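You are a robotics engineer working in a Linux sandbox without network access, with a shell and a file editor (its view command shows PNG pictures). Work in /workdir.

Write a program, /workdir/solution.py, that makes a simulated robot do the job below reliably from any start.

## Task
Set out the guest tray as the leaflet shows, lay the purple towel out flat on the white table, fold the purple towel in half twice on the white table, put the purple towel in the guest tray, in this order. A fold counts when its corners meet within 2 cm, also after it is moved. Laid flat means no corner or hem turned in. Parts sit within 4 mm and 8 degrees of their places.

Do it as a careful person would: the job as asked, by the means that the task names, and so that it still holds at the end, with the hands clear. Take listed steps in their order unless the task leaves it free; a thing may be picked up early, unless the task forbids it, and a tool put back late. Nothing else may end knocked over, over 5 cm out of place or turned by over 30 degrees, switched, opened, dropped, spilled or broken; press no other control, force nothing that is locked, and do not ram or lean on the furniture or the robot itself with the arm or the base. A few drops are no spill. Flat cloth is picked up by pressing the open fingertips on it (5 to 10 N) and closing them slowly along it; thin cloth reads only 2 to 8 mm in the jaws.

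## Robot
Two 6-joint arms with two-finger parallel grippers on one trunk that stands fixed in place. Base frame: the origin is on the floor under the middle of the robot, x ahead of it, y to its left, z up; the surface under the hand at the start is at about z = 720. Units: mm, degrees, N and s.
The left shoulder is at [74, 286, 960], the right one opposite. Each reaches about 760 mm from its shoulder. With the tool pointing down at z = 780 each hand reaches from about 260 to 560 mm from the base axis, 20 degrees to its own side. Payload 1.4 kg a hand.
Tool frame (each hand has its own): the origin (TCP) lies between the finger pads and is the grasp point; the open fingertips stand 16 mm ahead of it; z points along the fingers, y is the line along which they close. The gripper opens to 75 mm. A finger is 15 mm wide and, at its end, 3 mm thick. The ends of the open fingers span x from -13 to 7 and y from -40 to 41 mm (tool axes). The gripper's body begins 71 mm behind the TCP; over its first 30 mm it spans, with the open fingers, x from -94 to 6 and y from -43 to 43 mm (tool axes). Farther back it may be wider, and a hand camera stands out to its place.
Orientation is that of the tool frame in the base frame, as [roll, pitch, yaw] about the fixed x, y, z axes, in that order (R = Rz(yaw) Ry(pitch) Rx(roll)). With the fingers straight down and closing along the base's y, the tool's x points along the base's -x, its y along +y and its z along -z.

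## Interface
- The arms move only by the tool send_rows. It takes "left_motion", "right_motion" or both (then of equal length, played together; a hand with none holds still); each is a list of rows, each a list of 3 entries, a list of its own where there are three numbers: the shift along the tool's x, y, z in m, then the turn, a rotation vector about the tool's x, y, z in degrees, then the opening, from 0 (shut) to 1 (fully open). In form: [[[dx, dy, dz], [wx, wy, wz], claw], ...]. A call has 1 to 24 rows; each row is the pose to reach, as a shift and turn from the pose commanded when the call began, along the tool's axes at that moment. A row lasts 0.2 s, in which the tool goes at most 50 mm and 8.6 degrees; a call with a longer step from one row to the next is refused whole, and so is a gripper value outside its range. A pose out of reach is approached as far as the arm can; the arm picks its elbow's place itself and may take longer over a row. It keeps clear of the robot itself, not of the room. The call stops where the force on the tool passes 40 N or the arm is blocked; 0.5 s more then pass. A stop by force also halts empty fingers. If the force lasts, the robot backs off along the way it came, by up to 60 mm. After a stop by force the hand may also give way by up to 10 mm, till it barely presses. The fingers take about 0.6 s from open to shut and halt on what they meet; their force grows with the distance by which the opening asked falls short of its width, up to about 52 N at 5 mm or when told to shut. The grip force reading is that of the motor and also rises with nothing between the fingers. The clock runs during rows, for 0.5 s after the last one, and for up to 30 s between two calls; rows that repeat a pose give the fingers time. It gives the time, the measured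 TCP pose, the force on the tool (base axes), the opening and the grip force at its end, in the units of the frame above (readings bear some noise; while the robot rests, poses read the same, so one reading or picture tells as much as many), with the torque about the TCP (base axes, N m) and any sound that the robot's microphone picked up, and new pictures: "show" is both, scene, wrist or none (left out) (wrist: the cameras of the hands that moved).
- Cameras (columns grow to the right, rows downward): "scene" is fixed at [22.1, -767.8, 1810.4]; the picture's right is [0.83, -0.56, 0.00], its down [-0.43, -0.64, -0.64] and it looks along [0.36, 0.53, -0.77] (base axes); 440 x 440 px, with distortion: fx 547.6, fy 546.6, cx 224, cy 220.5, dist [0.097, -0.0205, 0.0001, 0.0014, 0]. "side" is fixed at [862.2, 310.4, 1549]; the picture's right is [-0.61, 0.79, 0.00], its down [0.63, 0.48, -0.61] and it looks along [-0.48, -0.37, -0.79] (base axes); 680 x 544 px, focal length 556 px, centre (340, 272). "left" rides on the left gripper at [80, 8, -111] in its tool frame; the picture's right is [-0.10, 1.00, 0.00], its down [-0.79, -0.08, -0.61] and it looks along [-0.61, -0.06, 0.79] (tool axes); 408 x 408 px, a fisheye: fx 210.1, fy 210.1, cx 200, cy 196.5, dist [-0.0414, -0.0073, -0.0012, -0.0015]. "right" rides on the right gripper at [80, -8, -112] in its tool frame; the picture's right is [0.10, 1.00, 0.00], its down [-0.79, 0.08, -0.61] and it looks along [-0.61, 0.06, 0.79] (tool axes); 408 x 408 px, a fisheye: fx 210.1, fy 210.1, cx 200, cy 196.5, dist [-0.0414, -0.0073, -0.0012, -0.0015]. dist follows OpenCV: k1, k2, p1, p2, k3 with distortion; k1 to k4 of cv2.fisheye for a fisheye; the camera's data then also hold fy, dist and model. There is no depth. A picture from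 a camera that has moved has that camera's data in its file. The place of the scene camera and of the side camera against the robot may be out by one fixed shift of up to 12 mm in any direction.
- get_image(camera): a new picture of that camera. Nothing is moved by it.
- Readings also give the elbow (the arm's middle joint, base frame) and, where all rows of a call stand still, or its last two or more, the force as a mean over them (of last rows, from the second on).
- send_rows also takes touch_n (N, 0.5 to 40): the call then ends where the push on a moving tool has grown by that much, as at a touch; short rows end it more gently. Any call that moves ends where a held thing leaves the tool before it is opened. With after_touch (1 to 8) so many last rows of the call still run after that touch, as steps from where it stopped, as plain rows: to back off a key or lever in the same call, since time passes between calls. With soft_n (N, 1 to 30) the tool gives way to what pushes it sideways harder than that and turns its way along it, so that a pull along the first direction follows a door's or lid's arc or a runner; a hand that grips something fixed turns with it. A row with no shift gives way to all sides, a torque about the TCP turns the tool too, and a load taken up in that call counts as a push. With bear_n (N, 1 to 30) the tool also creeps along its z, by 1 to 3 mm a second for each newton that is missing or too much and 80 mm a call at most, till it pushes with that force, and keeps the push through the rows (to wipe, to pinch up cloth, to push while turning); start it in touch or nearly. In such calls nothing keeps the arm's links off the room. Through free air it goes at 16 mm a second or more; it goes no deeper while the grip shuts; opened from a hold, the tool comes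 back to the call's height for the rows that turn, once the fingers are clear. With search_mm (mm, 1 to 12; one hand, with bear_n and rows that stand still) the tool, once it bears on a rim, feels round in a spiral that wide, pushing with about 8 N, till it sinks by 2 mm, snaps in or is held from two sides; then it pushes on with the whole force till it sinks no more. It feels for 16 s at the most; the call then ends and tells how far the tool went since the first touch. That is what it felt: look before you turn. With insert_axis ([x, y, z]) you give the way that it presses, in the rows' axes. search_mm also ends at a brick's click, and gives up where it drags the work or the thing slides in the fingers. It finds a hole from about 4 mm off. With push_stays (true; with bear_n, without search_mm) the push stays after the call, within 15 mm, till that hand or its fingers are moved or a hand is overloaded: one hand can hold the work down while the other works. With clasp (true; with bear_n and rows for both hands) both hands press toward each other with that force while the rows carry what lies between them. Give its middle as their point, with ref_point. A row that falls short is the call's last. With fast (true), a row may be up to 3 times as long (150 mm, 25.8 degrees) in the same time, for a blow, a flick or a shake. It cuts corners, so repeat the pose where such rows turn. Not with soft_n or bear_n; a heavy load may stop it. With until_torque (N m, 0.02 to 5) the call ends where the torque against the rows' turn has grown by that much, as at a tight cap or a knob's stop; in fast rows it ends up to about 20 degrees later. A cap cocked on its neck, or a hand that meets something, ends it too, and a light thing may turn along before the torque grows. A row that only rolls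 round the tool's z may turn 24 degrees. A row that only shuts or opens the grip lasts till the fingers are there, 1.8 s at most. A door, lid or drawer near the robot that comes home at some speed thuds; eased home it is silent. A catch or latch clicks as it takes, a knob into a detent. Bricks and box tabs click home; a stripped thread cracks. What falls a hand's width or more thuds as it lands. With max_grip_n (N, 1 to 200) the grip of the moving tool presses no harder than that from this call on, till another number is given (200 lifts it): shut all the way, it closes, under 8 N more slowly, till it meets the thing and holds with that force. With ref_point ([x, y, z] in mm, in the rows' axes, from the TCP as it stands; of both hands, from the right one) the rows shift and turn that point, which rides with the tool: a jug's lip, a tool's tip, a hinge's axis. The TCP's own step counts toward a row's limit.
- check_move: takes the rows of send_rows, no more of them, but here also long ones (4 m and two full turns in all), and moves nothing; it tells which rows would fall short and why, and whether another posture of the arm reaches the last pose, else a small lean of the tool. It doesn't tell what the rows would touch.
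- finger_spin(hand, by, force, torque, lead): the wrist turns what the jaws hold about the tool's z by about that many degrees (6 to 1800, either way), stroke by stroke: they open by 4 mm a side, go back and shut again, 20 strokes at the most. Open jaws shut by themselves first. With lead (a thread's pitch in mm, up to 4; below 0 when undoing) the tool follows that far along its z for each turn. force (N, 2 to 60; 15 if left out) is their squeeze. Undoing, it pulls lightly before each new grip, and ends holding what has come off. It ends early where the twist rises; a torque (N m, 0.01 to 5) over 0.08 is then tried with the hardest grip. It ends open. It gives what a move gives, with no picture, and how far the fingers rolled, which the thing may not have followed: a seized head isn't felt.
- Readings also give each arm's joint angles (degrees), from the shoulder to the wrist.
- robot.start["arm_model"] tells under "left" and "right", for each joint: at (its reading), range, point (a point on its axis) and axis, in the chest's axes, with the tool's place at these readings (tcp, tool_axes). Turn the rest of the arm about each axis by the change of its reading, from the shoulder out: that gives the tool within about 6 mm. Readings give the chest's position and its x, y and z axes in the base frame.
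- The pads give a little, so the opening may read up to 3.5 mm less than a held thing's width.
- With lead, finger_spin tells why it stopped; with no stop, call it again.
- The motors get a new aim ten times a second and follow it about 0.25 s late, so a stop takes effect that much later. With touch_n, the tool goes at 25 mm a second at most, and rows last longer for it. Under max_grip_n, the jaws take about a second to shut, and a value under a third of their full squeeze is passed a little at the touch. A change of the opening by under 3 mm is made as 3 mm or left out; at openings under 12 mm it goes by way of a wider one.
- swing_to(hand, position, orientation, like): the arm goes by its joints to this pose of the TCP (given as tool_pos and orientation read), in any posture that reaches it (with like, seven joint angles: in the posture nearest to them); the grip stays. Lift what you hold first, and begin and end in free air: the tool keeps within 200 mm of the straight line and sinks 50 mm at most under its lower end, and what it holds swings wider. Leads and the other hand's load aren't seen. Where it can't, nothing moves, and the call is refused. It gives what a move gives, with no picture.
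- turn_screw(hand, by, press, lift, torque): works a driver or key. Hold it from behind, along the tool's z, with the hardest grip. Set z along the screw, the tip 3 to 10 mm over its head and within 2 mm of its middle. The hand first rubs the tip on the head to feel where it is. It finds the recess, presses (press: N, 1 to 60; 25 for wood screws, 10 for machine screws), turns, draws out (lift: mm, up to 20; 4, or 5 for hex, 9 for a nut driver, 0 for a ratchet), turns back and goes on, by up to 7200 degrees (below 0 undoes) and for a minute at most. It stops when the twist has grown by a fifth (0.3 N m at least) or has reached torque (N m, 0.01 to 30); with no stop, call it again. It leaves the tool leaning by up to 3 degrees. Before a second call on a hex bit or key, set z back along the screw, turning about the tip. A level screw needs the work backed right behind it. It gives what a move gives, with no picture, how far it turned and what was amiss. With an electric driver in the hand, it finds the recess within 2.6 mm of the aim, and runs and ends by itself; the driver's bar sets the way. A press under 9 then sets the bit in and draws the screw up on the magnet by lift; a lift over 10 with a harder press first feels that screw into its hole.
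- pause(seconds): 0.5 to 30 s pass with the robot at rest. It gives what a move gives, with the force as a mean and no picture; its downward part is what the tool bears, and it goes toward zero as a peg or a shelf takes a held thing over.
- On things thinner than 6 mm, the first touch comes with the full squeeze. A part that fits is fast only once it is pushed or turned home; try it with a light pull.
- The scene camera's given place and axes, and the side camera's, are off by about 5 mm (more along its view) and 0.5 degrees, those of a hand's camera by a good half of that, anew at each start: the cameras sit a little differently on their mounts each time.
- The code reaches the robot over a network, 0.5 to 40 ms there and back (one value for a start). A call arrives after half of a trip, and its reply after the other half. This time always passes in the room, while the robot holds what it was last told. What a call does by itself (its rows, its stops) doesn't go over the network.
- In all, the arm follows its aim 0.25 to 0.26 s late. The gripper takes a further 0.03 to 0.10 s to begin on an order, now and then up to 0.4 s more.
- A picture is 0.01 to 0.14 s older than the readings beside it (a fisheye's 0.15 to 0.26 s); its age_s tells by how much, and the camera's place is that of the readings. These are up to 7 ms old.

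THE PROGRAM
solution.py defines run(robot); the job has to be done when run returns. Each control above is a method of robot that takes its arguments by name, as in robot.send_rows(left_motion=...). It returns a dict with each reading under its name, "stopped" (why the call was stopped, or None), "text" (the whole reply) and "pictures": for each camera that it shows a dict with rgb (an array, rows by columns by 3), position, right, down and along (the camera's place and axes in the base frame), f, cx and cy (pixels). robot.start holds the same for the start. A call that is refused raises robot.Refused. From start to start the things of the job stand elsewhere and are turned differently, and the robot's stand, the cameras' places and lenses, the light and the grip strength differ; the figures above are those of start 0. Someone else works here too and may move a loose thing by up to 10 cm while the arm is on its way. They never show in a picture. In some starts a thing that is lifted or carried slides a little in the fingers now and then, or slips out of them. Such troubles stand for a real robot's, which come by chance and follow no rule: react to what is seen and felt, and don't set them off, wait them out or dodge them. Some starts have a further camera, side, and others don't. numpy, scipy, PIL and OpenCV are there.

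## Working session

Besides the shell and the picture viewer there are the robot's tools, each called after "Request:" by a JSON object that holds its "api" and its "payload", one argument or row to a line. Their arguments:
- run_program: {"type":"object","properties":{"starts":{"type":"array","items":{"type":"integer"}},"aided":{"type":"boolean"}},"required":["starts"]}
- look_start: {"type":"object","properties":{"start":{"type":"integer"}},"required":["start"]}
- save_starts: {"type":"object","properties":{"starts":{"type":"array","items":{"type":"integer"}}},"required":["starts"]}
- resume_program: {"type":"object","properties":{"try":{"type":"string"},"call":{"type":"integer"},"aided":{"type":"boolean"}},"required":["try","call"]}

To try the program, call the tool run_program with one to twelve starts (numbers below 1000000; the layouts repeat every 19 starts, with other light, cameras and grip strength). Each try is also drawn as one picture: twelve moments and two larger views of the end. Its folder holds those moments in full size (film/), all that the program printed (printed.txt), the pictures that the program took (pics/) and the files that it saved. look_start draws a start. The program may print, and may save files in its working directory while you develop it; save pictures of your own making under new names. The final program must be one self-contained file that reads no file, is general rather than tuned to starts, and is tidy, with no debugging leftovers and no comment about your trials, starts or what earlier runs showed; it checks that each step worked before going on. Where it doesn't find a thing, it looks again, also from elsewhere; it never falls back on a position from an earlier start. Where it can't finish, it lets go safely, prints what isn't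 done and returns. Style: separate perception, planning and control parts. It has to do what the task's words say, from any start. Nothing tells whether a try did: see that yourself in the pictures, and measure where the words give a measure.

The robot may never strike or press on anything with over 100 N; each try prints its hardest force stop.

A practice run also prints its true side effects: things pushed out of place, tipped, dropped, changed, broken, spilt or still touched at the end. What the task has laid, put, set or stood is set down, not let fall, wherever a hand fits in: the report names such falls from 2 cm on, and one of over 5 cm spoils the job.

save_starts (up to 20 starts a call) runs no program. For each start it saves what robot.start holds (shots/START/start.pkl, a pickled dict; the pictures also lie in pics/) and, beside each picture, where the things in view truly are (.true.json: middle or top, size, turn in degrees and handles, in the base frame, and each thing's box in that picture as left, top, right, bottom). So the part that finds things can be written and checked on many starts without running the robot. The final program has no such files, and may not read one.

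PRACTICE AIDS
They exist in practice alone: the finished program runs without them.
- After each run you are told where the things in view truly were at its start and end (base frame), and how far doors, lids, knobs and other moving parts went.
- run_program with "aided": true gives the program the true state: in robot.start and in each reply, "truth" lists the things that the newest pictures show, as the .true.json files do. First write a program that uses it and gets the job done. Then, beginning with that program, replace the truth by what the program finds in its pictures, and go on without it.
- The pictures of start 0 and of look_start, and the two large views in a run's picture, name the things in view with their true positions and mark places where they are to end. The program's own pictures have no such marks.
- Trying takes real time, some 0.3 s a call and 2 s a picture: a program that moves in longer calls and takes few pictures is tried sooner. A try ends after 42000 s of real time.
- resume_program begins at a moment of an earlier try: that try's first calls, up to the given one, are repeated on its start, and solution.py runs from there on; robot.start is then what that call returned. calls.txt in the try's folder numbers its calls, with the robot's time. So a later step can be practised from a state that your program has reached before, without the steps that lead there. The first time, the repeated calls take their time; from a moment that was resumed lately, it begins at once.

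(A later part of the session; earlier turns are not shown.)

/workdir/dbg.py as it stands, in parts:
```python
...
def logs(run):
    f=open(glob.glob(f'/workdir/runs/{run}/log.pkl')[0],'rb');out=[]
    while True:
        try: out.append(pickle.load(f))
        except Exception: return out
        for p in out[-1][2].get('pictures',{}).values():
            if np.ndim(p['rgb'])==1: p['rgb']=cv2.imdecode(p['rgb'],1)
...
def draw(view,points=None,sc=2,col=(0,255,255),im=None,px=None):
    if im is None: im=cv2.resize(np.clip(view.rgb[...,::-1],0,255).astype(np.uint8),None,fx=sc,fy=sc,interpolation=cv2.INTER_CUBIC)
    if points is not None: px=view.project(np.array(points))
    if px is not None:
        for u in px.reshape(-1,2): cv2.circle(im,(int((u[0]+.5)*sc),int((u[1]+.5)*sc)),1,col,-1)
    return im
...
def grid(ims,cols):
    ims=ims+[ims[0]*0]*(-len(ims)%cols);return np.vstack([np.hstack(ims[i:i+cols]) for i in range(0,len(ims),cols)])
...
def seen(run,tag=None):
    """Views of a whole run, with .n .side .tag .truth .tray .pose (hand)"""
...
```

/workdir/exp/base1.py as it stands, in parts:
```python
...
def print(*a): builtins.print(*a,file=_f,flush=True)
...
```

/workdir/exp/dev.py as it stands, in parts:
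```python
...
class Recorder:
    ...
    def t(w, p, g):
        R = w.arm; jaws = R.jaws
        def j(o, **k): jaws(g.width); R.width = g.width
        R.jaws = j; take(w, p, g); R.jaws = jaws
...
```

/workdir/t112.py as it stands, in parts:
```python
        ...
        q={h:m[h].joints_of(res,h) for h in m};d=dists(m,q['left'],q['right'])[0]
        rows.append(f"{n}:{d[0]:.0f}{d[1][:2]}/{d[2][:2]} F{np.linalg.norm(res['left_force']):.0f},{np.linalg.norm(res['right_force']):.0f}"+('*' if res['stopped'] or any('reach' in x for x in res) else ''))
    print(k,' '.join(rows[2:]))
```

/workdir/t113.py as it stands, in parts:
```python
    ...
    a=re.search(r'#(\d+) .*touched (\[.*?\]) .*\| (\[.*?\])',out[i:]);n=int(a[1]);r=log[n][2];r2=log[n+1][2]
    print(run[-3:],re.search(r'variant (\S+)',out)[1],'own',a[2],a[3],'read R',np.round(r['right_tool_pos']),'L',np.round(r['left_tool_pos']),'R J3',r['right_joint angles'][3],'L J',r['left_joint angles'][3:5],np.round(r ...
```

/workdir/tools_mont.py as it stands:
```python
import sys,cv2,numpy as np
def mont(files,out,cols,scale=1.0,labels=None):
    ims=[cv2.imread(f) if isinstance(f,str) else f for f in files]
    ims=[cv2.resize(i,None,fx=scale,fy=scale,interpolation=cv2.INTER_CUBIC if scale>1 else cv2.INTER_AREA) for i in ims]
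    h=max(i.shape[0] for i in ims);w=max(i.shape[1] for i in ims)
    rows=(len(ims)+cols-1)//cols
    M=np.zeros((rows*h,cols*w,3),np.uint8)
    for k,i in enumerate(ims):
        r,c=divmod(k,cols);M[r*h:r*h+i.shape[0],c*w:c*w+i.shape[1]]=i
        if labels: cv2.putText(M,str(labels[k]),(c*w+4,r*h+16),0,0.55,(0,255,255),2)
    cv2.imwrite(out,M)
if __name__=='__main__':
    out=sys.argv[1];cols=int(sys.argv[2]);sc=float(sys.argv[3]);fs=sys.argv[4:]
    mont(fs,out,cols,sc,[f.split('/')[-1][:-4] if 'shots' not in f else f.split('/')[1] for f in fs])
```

```bash
cd /workdir; cat dbg.py; cat exp/dev.py; cat exp/whole.py; cat t135.py
```

```text
from lib import *
import pickle,glob
from tools_mont import mont
np.set_printoptions(precision=1,suppress=True,linewidth=220)
def logs(run):
    f=open(glob.glob(f'/workdir/runs/{run}/log.pkl')[0],'rb');out=[]
    while True:
        try: out.append(pickle.load(f))
        except Exception: return out
        for p in out[-1][2].get('pictures',{}).values():
            if np.ndim(p['rgb'])==1: p['rgb']=cv2.imdecode(p['rgb'],1)
class Done(Exception): pass
class Replay:
    Refused=Done
    def __init__(s,run): s.log=logs(run);s.start=s.log[0][2];s.n=0
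    def __getattr__(s,name):
        def call(**kw):
            s.n+=1
            if s.n>=len(s.log) or s.log[s.n][0]!=name: raise Done(f'{s.n} {name}')
            return s.log[s.n][2]
        return call
def draw(view,points=None,sc=2,col=(0,255,255),im=None,px=None):
    if im is None: im=cv2.resize(np.clip(view.rgb[...,::-1],0,255).astype(np.uint8),None,fx=sc,fy=sc,interpolation=cv2.INTER_CUBIC)
    if points is not None: px=view.project(np.array(points))
    if px is not None:
        for u in px.reshape(-1,2): cv2.circle(im,(int((u[0]+.5)*sc),int((u[1]+.5)*sc)),1,col,-1)
    return im
def views(run):
    """[(n, side, View, true corners, hand pose)] of a run that began with begin()"""
    import os
    fn=f'/workdir/tmp/v_{run}.pkl';log=logs(run)
    rp=Replay(run);body=Body(rp);scene=Scene(body);truth={}
    def tr(res):
        for t in res.get('truth',[]): truth[t['name']]=t
    tr(log[0][2])
    if os.path.exists(fn): saved=pickle.load(open(fn,'rb'))
    else:
        if truth: scene.tray=on_floor(truth['bamboo guest tray']['centre']);scene.board=scene.tray@on_floor(BOARD_MIDDLE)
        for n,(name,kw,res) in enumerate(log[:17]):
            if name=='get_image' and kw['camera'] in('left','right'):
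                rp.n=n-1;scene.sight_tray(getattr(body,kw['camera']))
            elif n and 'clock' in res and 'left_tool_pos' in res: body.take(res)
        saved={a.side:(a.model.errors,a.mount.p,a.mount.R) for a in(body.left,body.right)};pickle.dump(saved,open(fn,'wb'))
    for a in(body.left,body.right): a.model.errors=saved[a.side][0];a.mount=Pose(*saved[a.side][1:])
    out=[]
    for n,(name,kw,res) in enumerate(log):
        tr(res)
        if 'left_joint angles' in res and name!='get_image': body.take(res)
        if n>8 and name=='get_image' and kw['camera'] in('left','right'):
            a=getattr(body,kw['camera']);rp.n=n-1
            out.append((n,a.side,a.picture(),np.array(truth['purple towel']['own_corners']) if truth else None,a.pose))
    return out
def topdown(v,x0,x1,y0,y1,z=724,res=1.0):
    X,Y=np.meshgrid(np.arange(x1,x0,-res),np.arange(y1,y0,-res),indexing='ij');px=v.project(np.stack([X,Y,X*0+z],-1))
    im=np.clip(sample(v.rgb,px),0,255)*(0.3+0.7*v.shows(px))[...,None]
    return np.ascontiguousarray(im[...,::-1].astype(np.uint8)),(lambda p:(int((y1-p[1])/res),int((x1-p[0])/res)))
NAMES={'shampoo bottle':'small shampoo bottle','conditioner bottle':'small conditioner bottle','body wash bottle':'small body wash bottle','lotion bottle':'small lotion bottle','soap dish':'china soap dish','soap':'guest soap','jar':'cotton pad jar','lid':'wooden jar lid'}
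def shots(run,tags=None,names=None):
    """views of a parts run with .tag .name .truth .n .tray"""
    log=logs(run);T=pickle.load(open(f'/workdir/runs/{run}/tags.pkl','rb'));out=[];W=[]
    for n,(tag,name,cp,cR,mp,mR,op,hp,hR,tray,truth) in T.items():
        if (tags and tag not in tags) or (names and name not in names): continue
        v=View(log[n][2]['pictures']['right'],Pose(cp,cR),Pose(mp,mR),op,W);v.tag,v.name,v.truth,v.n,v.tray,v.run=tag,name,truth,n,on_floor(tray),run;out.append(v)
    return out
def true_pose(v,name):
    t=v.truth[NAMES[name]];return on_floor(t['centre'],t['yaw']+90,t['foot_top_z'][0])
def grid(ims,cols):
    ims=ims+[ims[0]*0]*(-len(ims)%cols);return np.vstack([np.hstack(ims[i:i+cols]) for i in range(0,len(ims),cols)])
class Sc:
    def __init__(s,v): s.tray=v.tray;s.board=v.tray@on_floor(BOARD_MIDDLE);s.bay_taken=False
def true_parts(v):
    parts=leaflet_parts()
    for p in parts: p.pose=true_pose(v,p.name)
    return parts
def outline(v,part,pose,im=None,col=(0,255,255),sc=2):
    return draw(v,pose.outward(silhouette(part.shape,pose.inward(v.camera.p),3/210)[0]),sc=sc,im=im,col=col)
def seen(run,tag=None):
    """Views of a whole run, with .n .side .tag .truth .tray .pose (hand)"""
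    log=logs(run);f=open(f'/workdir/runs/{run}/views.pkl','rb');out=[];W={'left':[],'right':[]}
    while True:
        try: d=pickle.load(f)
        except Exception: return out
        if tag and tag not in d['tag']: continue
        v=View(log[d['n']][2]['pictures'][d['side']],Pose(*d['camera']),Pose(*d['mount']),d['opening'],W[d['side']])
        v.n,v.side,v.tag,v.truth,v.tray,v.pose,v.run=d['n'],d['side'],d['tag'],d['truth'],Pose(*d['tray']),Pose(*d['hand']),run;out.append(v)
# ---------------------------------------------------------------- development harness
import os, pickle, builtins, traceback, copy
real_run = run
np.set_printoptions(precision=1, suppress=True, linewidth=220)
START = int(os.getcwd().split('start')[-1].split('_')[0]) if 'start' in os.getcwd() else 0
VARIANT = START // 19
_out = open('out.txt', 'w') if 'runs' in os.getcwd() else None
def say(*a): builtins.print(*a, file=_out, flush=True)
def wall():
    open('.t', 'w').write('x'); return os.stat('.t').st_mtime
class Recorder:
    def __init__(s, robot):
        s.robot = robot; s.start = robot.start; s.Refused = robot.Refused; s.truth = {}; s.raw = {}; s.scene = s.frame = s.view = None; s.fv = open('views.pkl', 'wb'); s.n = 0; s.t0 = wall(); s.f = open('log.pkl', 'wb'); s.clock = 0
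        s.keep('start', {}, robot.start)
    def keep(s, name, kw, res):
        for t in res.get('truth', []): s.raw[t['name']] = t
        if getattr(s.scene, 'centred', 0) and s.frame is None and 'bamboo guest tray' in s.raw:
            t = s.raw['bamboo guest tray']; s.frame = s.scene.tray @ on_floor(t['centre'], t['yaw'] + 90).inverse(); say('frame', s.scene.tray.p - at_height(t['centre'], 0), round(s.frame.yaw, 1))
        for k, t in s.raw.items():
            s.truth[k] = t if s.frame is None or 'centre' not in t else {**t, 'centre': s.frame.outward(t['centre']), 'yaw': t.get('yaw', 0) + s.frame.yaw, **({'own_corners': s.frame.outward(t['own_corners'])} if 'own_corners' in t else {})}
        s.clock = res.get('clock', s.clock); small = dict(res); s.flush_view()
        if name != 'start': small['pictures'] = {k: {**p, 'rgb': cv2.imencode('.jpg', np.asarray(p['rgb']), [cv2.IMWRITE_JPEG_QUALITY, 97, cv2.IMWRITE_JPEG_SAMPLING_FACTOR, cv2.IMWRITE_JPEG_SAMPLING_FACTOR_444])[1].ravel()} for k, p in res.get('pictures', {}).items()}
        pickle.dump((name, kw, small), s.f); s.f.flush(); return res
    def flush_view(s):
        if s.view is not None and s.scene is not None and s.scene.tray is not None:
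            n, side, v, hand, tag, truth = s.view
            pickle.dump(dict(n=n, side=side, camera=(v.camera.p, v.camera.R), mount=(v.mount.p, v.mount.R), opening=v.opening, hand=(hand.p, hand.R), tag=tag, tray=(s.scene.tray.p, s.scene.tray.R), truth=truth), s.fv); s.fv.flush()
        s.view = None
    def __getattr__(s, name):
        def call(**kw):
            s.n += 1
            res = s.keep(name, kw, getattr(s.robot, name)(**kw))
            odd = [f'{k}:{str(v)[:70]}' for k, v in res.items() if ('short' in k or 'sound' in k or 'reach' in k) and v]
            if res.get('stopped') or odd: say(f'   #{s.n} t={s.clock}', (res.get('stopped') or '')[:90], odd or '')
            return res
        return call
    def mark(s, *a): say(f'#{s.n} t={s.clock:.0f} w={wall() - s.t0:.0f}', *a)
    def state(s, body, scene):
        pickle.dump(dict(n=s.n, tray=(scene.tray.p, scene.tray.R), board=(scene.board.p, scene.board.R), truth=s.truth, start={k: v for k, v in s.start.items() if k != 'pictures'} | {'pictures': {k: {**p, 'rgb': None} for k, p in s.start['pictures'].items()}},
                         **{a.side: (a.aim.pose.p, a.aim.pose.R, a.aim.opening, a.aim.press, a.aim.slack, a.model.errors, a.model.sightings, a.mount.p, a.mount.R) for a in (body.left, body.right)}), open(f'state{s.n}.pkl', 'wb'))
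    def towel(s, tag='', cam=None):
        if cam: s.get_image(camera=cam)
        if 'purple towel' not in s.truth: return s.mark('STAGE', tag)
        t = s.truth['purple towel']; C = np.array(t['own_corners'])
        s.mark('TOWEL', tag, np.round(C).astype(int).tolist(), 'sides', np.linalg.norm(C - np.roll(C, -1, 0), axis=1).astype(int), 'top', t['top_z'], 'open', t['lies_open']); return C
REC = []
def fmt(a):
    if isinstance(a, (tuple, list)) and any(isinstance(b, np.ndarray) for b in a): return ' '.join(fmt(b) for b in a) + ' |'
    return str(np.round(a).astype(int).tolist()).replace(' ', '') if isinstance(a, np.ndarray) else str(a).replace(', ', ',')
NAMES={'shampoo bottle':'small shampoo bottle','conditioner bottle':'small conditioner bottle','body wash bottle':'small body wash bottle','lotion bottle':'small lotion bottle','soap dish':'china soap dish','soap':'guest soap','jar':'cotton pad jar','lid':'wooden jar lid'}
def trace(*a, truth=False, part=None):
    t = REC[0].truth.get('purple towel') if truth else None; more = ['TRUE', fmt(np.array(t['own_corners'])), t['lies_open']] if t else []
    if part is not None and NAMES[part.name] in REC[0].truth:
        q = REC[0].truth[NAMES[part.name]]; T = REC[0].truth['bamboo guest tray']['centre']; c = at_height(q['centre'], q['foot_top_z'][0])
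        more = ['| err', fmt(part.pose.outward(UP * part.shape.height / 2) - q['centre']), 'seat', fmt(c - at_height(T, 0) - part.seat), 'tilt', q['tilt']]
    REC[0].mark(*[fmt(round(b, 1) if isinstance(b, float) else b) for b in a], *more)
def keep_tags(rec, scene):
    tags = {}; look = scene.look
    def tagged(arm):
        v = look(arm); import sys; f = sys._getframe(2); w = f.f_locals.get('self'); p = f.f_locals.get('wanted') or f.f_locals.get('part') or getattr(w, 'load', None)
        if arm.side == 'right':
            tags[rec.n] = (f.f_code.co_name, p and p.name, v.camera.p, v.camera.R, v.mount.p, v.mount.R, v.opening, arm.pose.p, arm.pose.R, scene.tray.p, dict(rec.truth)); pickle.dump(tags, open('tags.pkl', 'wb'))
        return v
    scene.look = tagged
def begin(robot, teach=('left', 'right')):
    rec = Recorder(robot); REC[:] = [rec]; body = Body(rec); scene = Scene(body); L, R = body.left, body.right
    if rec.truth:
        t = rec.truth['bamboo guest tray']['centre']; scene.tray = on_floor(t); scene.board = scene.tray @ on_floor(BOARD_MIDDLE)
    rec.fake = getattr(type(robot), 'fake', False)
    if rec.fake: scene.sight_tray = lambda arm: True; scene.look = lambda arm: arm.picture()
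    scene.get_ready()
    rec.mark('taught')
    return rec, body, scene, L, R
def resumed(robot, path):
    S = pickle.load(open(path, 'rb')); now = robot.start; rec = Recorder(robot); REC[:] = [rec]; rec.start = S['start']; rec.truth = {**S['truth'], **rec.truth}; rec.fake = False
    body = Body(rec); scene = Scene(body); scene.tray = Pose(*S['tray']); scene.board = Pose(*S['board'])
    for a in (body.left, body.right):
        v = S[a.side]; a.aim = Aim(Pose(v[0], v[1]), v[2], slack=v[4]); a.model.errors, a.model.sightings, a.mount = v[5], v[6], Pose(v[7], v[8])
    body.pause(0.5)
    return rec, body, scene, body.left, body.right
_picture, _scene_init = Arm.picture, Scene.__init__
def picture(arm):
    import sys; v = _picture(arm); f = sys._getframe(1); tag = []
    while f and len(tag) < 5: tag.append(f.f_code.co_name); f = f.f_back
    if REC: REC[0].view = (REC[0].n, arm.side, v, arm.pose, tag, dict(REC[0].truth))
    return v
def scene_init(s, body): _scene_init(s, body); REC[0].scene = s
Arm.picture, Scene.__init__ = picture, scene_init
_centre = Scene.centre_on_robot
def centre(s): s.first = s.tray; _centre(s); s.centred = 1
Scene.centre_on_robot = centre
def whole(robot):
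    rec = Recorder(robot); REC[:] = [rec]; rec.fake = getattr(type(robot), 'fake', False)
    if rec.fake: fake_all(rec)
    real_run(rec); rec.mark('DONE'); rec.flush_view()
def fake_all(rec):
    def ready(scene):
        scene.tray = on_floor(rec.truth['bamboo guest tray']['centre']); scene.board = scene.tray @ on_floor(BOARD_MIDDLE)
    Scene.find_tray = ready; Scene.sight_tray = lambda s, arm: True; Scene.look = lambda s, arm: arm.picture()
    def true(p):
        t = rec.truth[NAMES[p.name]]; return on_floor(t['centre'], t['yaw'] + 90, t['foot_top_z'][0])
    G = globals(); G['locate'] = lambda p, *s: p.pose or true(p); G['fit_part'] = lambda s, p, pose, *a: Sighting(pose, 100, 100, .5)
    TrayWork.on_seat = lambda w, p, pose, *a: norm((pose.p - w.seat_of(p).p)[:2]) < 9; take = TrayWork.take
    def t(w, p, g):
        R = w.arm; jaws = R.jaws
        def j(o, **k): jaws(g.width); R.width = g.width
        R.jaws = j; take(w, p, g); R.jaws = jaws
    TrayWork.take = t
    if os.environ.get('NOPARTS'): TrayWork.set_out = lambda w: None
    seq = []
    def rect(c, hx, hy, h=0, hems=(True, False)): return Outline([np.array(c) + turned(vec(a * hx, b * hy), h) for a, b in ((1, -1), (1, 1), (-1, 1), (-1, -1))], 1, hems)
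    def find(*a):
        if not seq:
            p = Workplace(rec.scene.board); C = np.array(rec.truth['purple towel']['own_corners'])[:, :2]
            seq.extend([Outline(C, 1, (True, False)), rect((p.near + 205, p.middle), 205, 135), rect((394, p.middle), 102, 135), rect((432, p.middle + 90), 102, 135, -43), rect(p.turned, 135, 102, 4, (False, True)),
                        rect((392, p.turned[1]), 68, 102, 0, (False, True)), rect(p.stacked + 25, 68, 102, 38, (False, True)), rect(p.stacked + vec(*eval(os.environ.get('OFF', '0,0'))), 102, 68, p.stacked_heading + float(os.environ.get('DH', 0))), rect(rec.scene.tray.p[:2] + BAY, 102, 68)])
            if C[:2, 0].mean() < p.far - 30: seq.insert(1, rect((p.far - 120, p.middle), 120, 135))
        return seq.pop(0)
    G['find_towel'] = find; ClothSight.edge = ClothSight.stripe = lambda *a, **k: None; ClothSight.corner = lambda s, guess, *a: guess; ClothSight.hems_beyond = lambda *a: 0.0
def run(robot):
    try: globals().get('experiment', whole)(robot)
    except Exception: say('CRASH', *[l.split(', ', 1)[-1][:150] for l in traceback.format_exc().split('\n')[1:] if l.startswith('  File') or not l.startswith(' ')][-6:]); builtins.print('failed, see out.txt')
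from dbg import *
import sys,re,glob
ims=[]
for run in sys.argv[1:]:
    out=open(f'runs/{run}/out.txt').read()
    b=re.search(r'#(\d+) .*TOWEL FOLD1 (\[\[.*?\]\])',out);F=np.array(eval(b[2]))
    V=[v for v in seen(run) if v.n<=int(b[1]) and v.side=='left'];v=V[-1]
    im=draw(v,F,sc=1.5)[60:460,60:560].copy()
    cv2.putText(im,f'{run[-3:]} a {F[1,1]-F[2,1]} b {F[3,1]-F[0,1]}',(5,20),0,0.6,(0,0,255),2);ims.append(im)
cv2.imwrite('tmp/a.png',grid(ims,3))
```

```bash
cd /workdir; cat src/e_parts.py; cat src/i0_part_plan.py | sed -n 120,188p; sed -n 140,161p runs/053_start239/calls.txt
```

```text
# =============================================================================
# Perception: the parts
# =============================================================================

STANDING = vec(12.0, 12.0, 0.05, 0.05, 0.05, 12.0)
RESTING = vec(8.0, 8.0, 4.0, 8.0, 8.0, 12.0)
IN_FINGERS = vec(4.0, 0.4, 3.0, 0.5, 3.0, 0.5)
HELD_BY_WALL = vec(4.0, 0.4, 3.0, 0.5, 0.4, 0.5)


def standing_solids(tray, parts):
    """(pose, solid) of the tray's walls and of those parts whose place is known."""
    x, y = TRAY_HALF - TRAY_WALL / 2
    walls = [((0, at), (TRAY_HALF[0], TRAY_WALL / 2)) for at in (-y, DIVIDER_Y, y)]
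    walls += [((at, 0), (TRAY_WALL / 2, TRAY_HALF[1])) for at in (-x, x)]
    return ([(tray @ on_floor(middle, z=BOARD), Solid(half, 0.0, TRAY_TOP - BOARD)) for middle, half in walls]
            + [(part.pose, part.shape) for part in parts if part.pose is not None])


def tilt_of(pose):
    return math.degrees(math.acos(np.clip(pose.R[2, 2], -1, 1)))


def silhouette(shape, eye, spacing, sunk=0.0):
    """Points on the outlines of a shape's pieces as they are seen from `eye`, their directions, and their paints.

    What is lower than `sunk` is hidden by the rim of a seat.
    """
    along = unit(UP * shape.height / 2 - eye)
    right = unit(np.cross(along, [0.3, 0.9, 0.1]))
    axes = np.array([right, np.cross(along, right), along]).T

    def flat(points):
        local = (points - eye) @ axes
        return local[:, :2] / np.maximum(local[:, 2:], 5.0)

    outline, in_front = [], []
    for paint, contours in sorted(shape.pieces, key=lambda piece: abs(np.mean(piece[1], axis=0)[0] - eye[2])):
        corners = np.vstack([shape.contour(max(z, sunk), inset) for z, inset in contours])
        corners = corners[cv2.convexHull(flat(corners).astype(np.float32), returnPoints=False)[:, 0]]
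        sides = np.roll(corners, -1, axis=0) - corners
        hull = flat(corners)
        hull_sides = np.roll(hull, -1, axis=0) - hull
        lengths = np.linalg.norm(hull_sides, axis=1) + 1e-12
        marks = np.arange(0.0, lengths.sum(), spacing)
        index = np.searchsorted(np.cumsum(lengths), marks, side="right")
        points = corners[index] + sides[index] * (1 - (np.cumsum(lengths)[index] - marks) / lengths[index])[:, None]
        shown = np.ones(len(points), bool)
        for normals, offsets in in_front if paint != "glass" else ():
            shown &= (flat(points) @ normals.T - offsets).max(axis=1) > spacing / 2
        normals = np.c_[hull_sides[:, 1], -hull_sides[:, 0]] / lengths[:, None]
        if paint != "glass":
            in_front.append((normals, np.sum(normals * hull, axis=1)))
        outline += [(point, unit(side), paint) for point, side in zip(points[shown], sides[index][shown])]
    return [np.array(column) for column in zip(*outline)]


@dataclass
class Sighting:
    """A part's pose in a picture, with the number of outline points that bear it out and of those in sight."""

    pose: Pose
    agreeing: int
    in_sight: int
    usual_share: float

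    @property
    def merit(self):
        return self.agreeing - self.usual_share * self.in_sight

    @property
    def sure(self):
        return self.agreeing > 22 and self.merit > 0


def fit_part(sights, part, pose, spread, reaches, frame=None):
    """The pose near the given one that the pictures show; `spread` is how far it may be off, in that frame.

    Without a frame the part is taken to rest on something.
    """
    rests, frame = frame is None, frame or Pose(pose.outward(UP * part.shape.height / 2))
    local = frame.inverse() @ pose

    def pose_at(values):
        return frame @ Pose().nudged(values) @ local

    def edges_at(values):
        traces, normals, in_sight, rates = zip(*[sight.edges(part, pose_at, values) for sight in sights])
        cuts = np.cumsum([len(own) for own in normals])[:-1]
        return (lambda v: np.vstack([pixels_at(v) for pixels_at in traces]), np.vstack(normals), np.concatenate(in_sight),
                lambda spots: np.vstack([rate(own) for rate, own in zip(rates, np.split(spots, cuts))]))

    fit = fit_edges(edges_at, spread, reaches)
    pose = pose_at(fit.values)
    if rests and spread[2] > 1:
        pose = max(sights, key=lambda sight: sight.view.shows(sight.view.project(pose.p[None]))[0]).above_floor(part, pose)
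    return Sighting(pose, fit.agreeing, fit.in_sight, {JAR: 0.27, BOTTLE: 0.38}.get(part.shape, 0.5))


class PartSight:
    """Finds parts in one picture, by laying their outlines on the edges of their paints."""

    def __init__(self, view, scene, parts):
        self.view, self.scene, self.parts = view, scene, parts
        self.pale = ((view.saturation < np.interp(view.value, (70, 130), (0.09, 0.17))) & (view.value > 62)).astype(np.float32)
        whiteness = view.rgb.min(axis=2)
        milkiness = 0.4 * cv2.GaussianBlur(whiteness, (0, 0), 0.8) - 250 * view.saturation
        anything = np.ones_like(self.pale)
        self.paints = {"white": (whiteness, self.pale, 1 - self.pale), "pads": (milkiness, self.pale, anything),
                       "glass": (milkiness, (view.saturation > 0.07).astype(np.float32), anything)}

    def paint(self, paint, part):
        """How much of a paint each pixel has, which pixels are of it, and which may be next to it."""
        name = part.name if paint == "colour" else paint
        if name not in self.paints:
            mask = self.view.coloured(part.hue, *part.hue_range)
            self.paints[name] = self.view.rgb @ np.cos(np.radians(part.hue - vec(0, 120, 240))).astype(np.float32), mask, 1 - mask
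        return self.paints[name]

    def blocked(self, points, part):
        """Which of these points lie behind another part or a wall of the tray."""
        ways = self.view.camera.p - points
        rays = points[:, None] + ways[:, None] / np.linalg.norm(ways, axis=1)[:, None, None] * np.arange(3.0, 130, 7)[:, None]
        solids = standing_solids(self.scene.tray, [other for other in self.parts if other is not part])
        return np.any([solid.distance(pose.inward(rays)).min(axis=1) < 1.0 for pose, solid in solids], axis=0)

    def edges(self, part, pose_at, values):
        """The part's outline at pose_at(values), as fit_edges wants it."""
        view, now = self.view, pose_at(values)
        off_seat = self.scene.tray.inward(now.p) - part.seat
        sunk = part.depth - max(off_seat[2], 0) - 1 if norm(off_seat[:2]) < 8 and part.base is None else 0.0
        points, ways, painted = silhouette(part.shape, now.inward(view.camera.p), 2.0 / view.focal[0], sunk)
        pixels = view.project(now.outward(points))
        normals = outward_normals(pixels, view.project(now.outward(points + 0.3 * ways)))
        in_sight = view.shows(pixels) & view.shows(pixels + 2 * normals) & ~self.blocked(now.outward(points), part)

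        def rate(spots):
            rating = np.zeros(spots.shape[:2])
            for paint in set(painted):
                amount, mask, beside = self.paint(paint, part)
                own = painted == paint
                at, out = spots[own], normals[own, None]
                inside, outside = sample(amount, at - 2.2 * out), sample(amount, at + 2.2 * out)
                apart = (sample(beside, at + 2.2 * out) > 0.5) | (outside < 0.72 * inside)
                step = sample(amount, at - 0.9 * out) - sample(amount, at + 0.9 * out)
                rating[own] = (step - 5) * (sample(mask, at - 2.2 * out) > 0.5) * apart
            return rating

        return lambda v: view.project(pose_at(v).outward(points)), normals, in_sight, rate

    def fit(self, part, pose, spread, reaches, frame=None):
        return fit_part([self], part, pose, spread, reaches, frame)

    def candidates(self, part, z, count):
        """Places at this height where the picture shows a spot of the part's paint and size."""
        view, cell = self.view, 3.0
        flat = np.stack(np.meshgrid(np.arange(-240.0, 215, cell), np.arange(-350.0, 260, cell), indexing="ij"), axis=-1)
        grid = self.scene.board.outward(np.dstack([flat, np.full(flat.shape[:2], z)]))
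        pixels = view.project(grid)
        evidence = sample(self.pale if part.hue is None else self.paint("colour", part)[1], pixels) * view.shows(pixels)
        if part.hue is None:
            evidence *= np.all(np.abs(self.scene.board.inward(view.on_plane(pixels, BOARD))[..., :2]) < BOARD_HALF - 4, axis=-1)
        elif part.shape is LID:
            evidence *= np.any(np.abs(self.scene.tray.inward(view.on_plane(pixels, TRAY_TOP - 8))[..., :2]) > TRAY_HALF + 8, axis=-1)
        blur = min(part.shape.half) / cell * 0.55
        spots = cv2.GaussianBlur(evidence, (0, 0), blur) - 0.5 * cv2.GaussianBlur(evidence, (0, 0), 2.5 * blur)
        peaks = np.argwhere((spots == ndimage.maximum_filter(spots, 9)) & (spots > 0.12))
        return [grid[i, j] for i, j in sorted(peaks, key=lambda peak: -spots[tuple(peak)])[:count]]

    def floor_at(self, place):
        in_tray = np.all(np.abs(self.scene.tray.inward(place)[:2]) < TRAY_HALF)
        return TRAY_FLOOR if in_tray else BOARD if np.all(np.abs(self.scene.board.inward(place)[:2]) < BOARD_HALF) else TABLE

    def above_floor(self, part, pose):
        """The pose drawn toward the camera till nothing of the part is under the floor."""
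        depth = max(self.floor_at(point) - point[2] for point in pose.outward(part_points(part.shape)))
        way = self.view.camera.p - pose.p
        return pose.shifted(way / way[2] * max(depth - 1, 0))

    def standing(self, part):
        """Sightings of a part that stands upright anywhere, the best first."""
        shape = part.shape
        yaws = (0.0,) if shape.round else np.arange(0.0, 180.0, 22.5)
        sightings = [self.fit(part, on_floor(place, yaw, self.floor_at(place)), STANDING, (10, 7, 5, 3, 2))
                     for place in self.candidates(part, BOARD + 0.7 * shape.height, 4) for yaw in yaws]
        return sorted(sightings, key=lambda sighting: -sighting.merit)

    def toppled(self, part):
        """Sightings of a part that lies or leans anywhere, the best first."""
        shape = part.shape
        tilts = (0.0, 15.0) if shape.height < 50 else (30.0, 60.0, 88.0)
        sightings = []
        for place in self.candidates(part, TRAY_TOP, 2):
            for axes in [turn([0, 0, yaw]) @ turn([0, tilt, 0]) for tilt in tilts for yaw in range(0, 360, 30)]:
                middle = place + unit(self.view.camera.p - place) * 25 * max(axes[2, 2] - 0.3, 0) * (shape.height > 50)
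                sightings.append(self.fit(part, Pose(middle - axes[:, 2] * 0.65 * shape.height, axes), 2 * RESTING, (12, 8, 5)))
        sightings = sorted(sightings, key=lambda sighting: -sighting.merit)[:8]
        sightings = [self.fit(part, sighting.pose, 2 * RESTING, (7, 5, 3, 2, 2)) for sighting in sightings]
        return sorted(sightings, key=lambda sighting: -sighting.merit)

    def on_level(self, pose):
        return tilt_of(pose) < 1 and abs(pose.p[2] - self.floor_at(pose.p)) < 1

    def freedom(self, pose):
        return STANDING if self.on_level(pose) else RESTING

    def near(self, part, pose):
        """The part at this pose, or near there."""
        return self.fit(part, pose, self.freedom(pose), (8, 5, 3, 2, 2))

    def vacant(self, part, pose):
        """Whether no other part is known to be there."""
        middle = pose.outward(UP * part.shape.height / 2)
        return all(other.shape.distance(other.pose.inward(middle)) > 6 for other in others_of(part, self.parts) if other.pose)

    def as_before(self, part):
        return [] if part.pose is None else [self.near(part, part.pose)]

    def in_fingers(self, part, held):
        """The part as the fingers have it, given how they had it before; it may have slid."""
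        hand, spread = self.view.hand, HELD_BY_WALL if part.shape is DISH else IN_FINGERS
        slides = [vec(0, 0, 0), UP * -7, UP * -14, UP * -22]
        sightings = [self.fit(part, (hand @ held).shifted(slide), spread, (7, 5, 3, 2, 2), hand) for slide in slides]
        return max(sightings, key=lambda sighting: sighting.merit * (1.1 if sighting is sightings[0] else 1))


def locate(part, sights, least_if_moved, may_lean):
    """The pose of a part that several pictures together bear out best; None if they bear out none."""
    most, best = 12.0, None
    for search in (PartSight.as_before, PartSight.standing, PartSight.toppled):
        for found in [found for sight in sights for found in search(sight, part)[:2] if found.sure and sight.vacant(part, found.pose)]:
            seen = fit_part(sights, part, found.pose, sights[0].freedom(found.pose), (5, 3, 2, 2))
            if seen.merit > most:
                most, best = seen.merit, seen.pose
        trace("  locate", part.name, search.__name__, round(most), best and best.p)  #dev
        if best is not None and not may_lean and (most > 24 or part.shape is not BOTTLE):
            break
        most = max(most if best is None else 1.15 * most + 3, least_if_moved)
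    return best
    """What speaks against a pose of the hand that leaves this gap; infinite if it is ruled out."""
    if gap < 1.5 or clear_of_pedestal(hand) < -10 or lean_of(hand) > MOST_LEAN:
        return math.inf
    room = min(model.room(hand), model.room(hand.shifted(UP * 80)))
    if room < 3:
        return math.inf
    askew = abs(swing_of(model, hand) - heading(hand.p - model.base))
    return 60 / (gap + 0.5) + 25 / room + askew / 60 + lean_of(hand) / 8 + max(8 - clear_of_pedestal(hand), 0) / 2


def spins(part, target, held, model, others):
    """(cost, pose) of the ways to turn a part that is held like this when it is set on the target, the best first."""
    points, choices = hand_points(release_opening(part)), []
    for spin in np.arange(0.0, 360.0, 15.0 if part.shape.round else 180.0):
        pose = target @ on_floor((0, 0), spin)
        hand = pose @ held.inverse()
        if abs(hand.R[2, 1]) < 0.25:
            choices.append((handling_cost(model, hand, min(others.gap(hand.outward(points)), 14.0)), pose))
    return sorted((choice for choice in choices if choice[0] < math.inf), key=lambda choice: choice[0])


def easing_strokes(model, seat):
    """Hand poses over the dish, in it, and pushing it a little beyond its seat to each side; the fingers' backs slope."""
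    places = [(0, 0, 45)] + [(x, y, 10.5) for x, y in ((0, 0), (21, 0), (-21, 0), (0, 0), (0, -25), (0, 23), (0, 0))]
    return [tips_level_at(model, seat.outward(place), seat.yaw - 90) for place in places]


def release_opening(part):
    return min(part.shape.grip_width + 13.0, FULL_OPENING)


def grips(part, crosswise):
    """(grip, width) of the ways to take a part; with `crosswise` also those that won't do at its seat.

    A hold is a point so far up from the shape's grip that lies so far ahead of the TCP.
    """
    shape, tilt = part.shape, tilt_of(part.pose)
    leans = (0, 8, -8, 16, -16, 24, -24, 32) if tilt < 12 else (0, 15, -15, 30, -30, 45, -45, 60, -60, 75, -75, 90, -90, 105, -105)
    if shape.height < 50:
        holds = [(-9, 9)]
    else:
        holds = [(0, 0)] if tilt < 40 else [(0, 0), (0, 9), (-16, 9), (14, 9), (-32, 11), (0, 13)]
    for lean in leans:
        for up, back in holds:
            for yaw in np.arange(0.0, 360.0, 15.0) if shape.round else (90.0, -90.0):
                for end in (0.0, 180.0) if shape is DISH else (0.0,):
                    grip = Pose(shape.grip + UP * up, hand_axes(yaw, lean)) @ Pose(UP * -back)
                    yield on_floor((0, 0), end) @ grip, shape.grip_width
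        if crosswise and shape is SOAP:
            yield from [(Pose(shape.grip, hand_axes(yaw, lean)), 2 * shape.half[1]) for yaw in (0.0, 180.0)]


def plan_grasps(part, target, model, others, crosswise):
    """The grasps that leave room both where the part is and at the target, the roomiest first."""
    shape, choices, at_target = part.shape, [], {}
    for grip, width in grips(part, crosswise):
        hand = part.pose @ grip
        kind = tuple(np.round(np.r_[grip.R[2], grip.p[2]], 2)) if shape.round else len(at_target)
        if abs(hand.R[2, 1]) > 0.2 or lean_of(hand) > MOST_LEAN or at_target.get(kind) == []:
            continue
        openings = [opening + width - shape.grip_width for opening in shape.openings]
        gaps = [min(others.gap(hand.outward(hand_points(opening))), (opening - width) / 2) for opening in openings]
        shut = others.gap(hand.outward(hand_points(width))) if max(gaps) > 1.5 else 0.0
        cost = handling_cost(model, hand, min(max(gaps), 2 * shut))
        if cost < math.inf and kind not in at_target:
            at_target[kind] = spins(part, target, grip.inverse(), model, others)
        if cost < math.inf and at_target[kind]:
            choices.append((cost + at_target[kind][0][0], Grasp(grip, width, openings[int(np.argmax(gaps))], at_target[kind][0][1])))
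    return [grasp for _, grasp in sorted(choices, key=lambda choice: choice[0])]
140 237.1 s get_image
141 239.1 s send_rows
142 240.6 s send_rows
143 242.1 s send_rows
144 243.3 s send_rows
145 244.2 s send_rows
146 245.9 s send_rows
147 247.9 s send_rows
148 248.0 s get_image
149 249.8 s send_rows
150 250.7 s send_rows
151 252.7 s send_rows
152 255.0 s send_rows
153 256.2 s send_rows
154 258.3 s send_rows
155 261.3 s send_rows
156 262.8 s send_rows
157 264.8 s send_rows
158 264.8 s get_image
159 269.8 s send_rows
160 269.8 s get_image
161 270.9 s check_move
```

```bash
cd /workdir; cat > t150.py <<'E'
from dbg import *
import sys
run=sys.argv[1];a,b=map(int,sys.argv[2:4])
L=logs(run)
for n in range(a,b+1):
    name,kw,r=L[n]
    if 'right_tool_pos' in r: print(n,name,np.array(r['right_tool_pos']),np.array(r['right_orientation']),'F',np.array(r['right_force']),r['right_gripper_width'],(r.get('stopped') or '')[:40],[(t['centre'],t['tilt']) for t in r.get('truth',[]) if 'dish' in t['name']])
ims=[]
for v in seen(run):
    if a<=v.n<=b and v.side=='right':
        im=draw(v,None,sc=1.6);cv2.putText(im,str(v.n),(5,20),0,0.6,(0,0,255),2);ims.append(im)
cv2.imwrite('tmp/a.png',grid(ims,3))
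E
python t150.py 053_start239 140 161
```

```text
141 send_rows [ 326.3 -275.   760.4] [-177.9    1.    90.7] F [-0.8 -0.7 -0.9] 3.6  [([291.0, -277.0, 749.0], 1)]
142 send_rows [ 326.  -273.4  761.8] [-178.2    1.1   90.7] F [ 0.  -0.1  0. ] 3.6  [([291.0, -276.0, 750.0], 1)]
143 send_rows [ 323.6 -272.6  757.1] [-177.2    1.2   90.3] F [-1.9 -2.   7.5] 3.6  [([288.0, -275.0, 747.0], 1)]
144 send_rows [ 328.1 -273.1  758.6] [-177.7    1.2   90.3] F [-1.  -0.5 -0.8] 3.6  [([292.0, -275.0, 748.0], 1)]
145 send_rows [ 330.  -273.1  759.2] [-177.9    1.2   90.3] F [-0.1 -0.5  0.5] 18.5  [([293.0, -275.0, 747.0], 0)]
146 send_rows [ 328.2 -273.4  802.5] [-177.2    1.1   90.3] F [-0.9 -0.9 -1.3] 18.5  [([293.0, -275.0, 747.0], 0)]
147 send_rows [ 287.7 -274.8  793.1] [-177.5    1.    90.9] F [0.6 0.7 0.8] 35.6  [([293.0, -275.0, 747.0], 0)]
149 send_rows [ 289.4 -275.   760.6] [-177.7    1.    90.9] F [ 0.9 -0.5  0.7] 35.6  [([293.0, -275.0, 747.0], 0)]
150 send_rows [ 288.1 -274.5  757.7] [-177.6    0.9   90.5] F [ 0.2 -1.4  5.2] 35.6  [([293.0, -275.0, 747.0], 0)]
151 send_rows [ 298.1 -272.5  758.3] [-175.8    0.5   90.9] F [-2.6 -0.1  3. ] 35.3  [([300.0, -273.0, 747.0], 0)]
152 send_rows [ 281.5 -274.6  758.6] [179.9   0.9  90.6] F [1.2 1.5 0.4] 35.6  [([297.0, -274.0, 747.0], 1)]
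153 send_rows [ 287.8 -275.4  758.3] [-178.1    1.2   90.8] F [-0.6 -1.2 -0.9] 35.6  [([297.0, -274.0, 747.0], 0)]
154 send_rows [ 289.  -292.3  760. ] [-178.    -1.    91.1] F [-1.5  1.8  2.2] 35.6  [([304.0, -281.0, 747.0], 0)]
155 send_rows [ 289.7 -259.9  756.9] [-177.8    2.8   90.4] F [ 0.2 -0.4  1. ] 35.6  [([302.0, -277.0, 745.0], 4)]
156 send_rows [ 289.6 -275.3  757.6] [-177.9    1.7   90.6] F [0.5 0.3 0.2] 35.6  [([302.0, -277.0, 745.0], 4)]
157 send_rows [ 288.1 -274.5  807.1] [-177.3    0.4   91.1] F [-0.8  1.2 -0.8] 35.6  [([302.0, -277.0, 745.0], 4)]
159 send_rows [ 289.9 -276.6  878.5] [-179.    -2.9 -174.6] F [ 1.7 -0.5 -0.4] 35.6  [([302.0, -277.0, 745.0], 4)]
```

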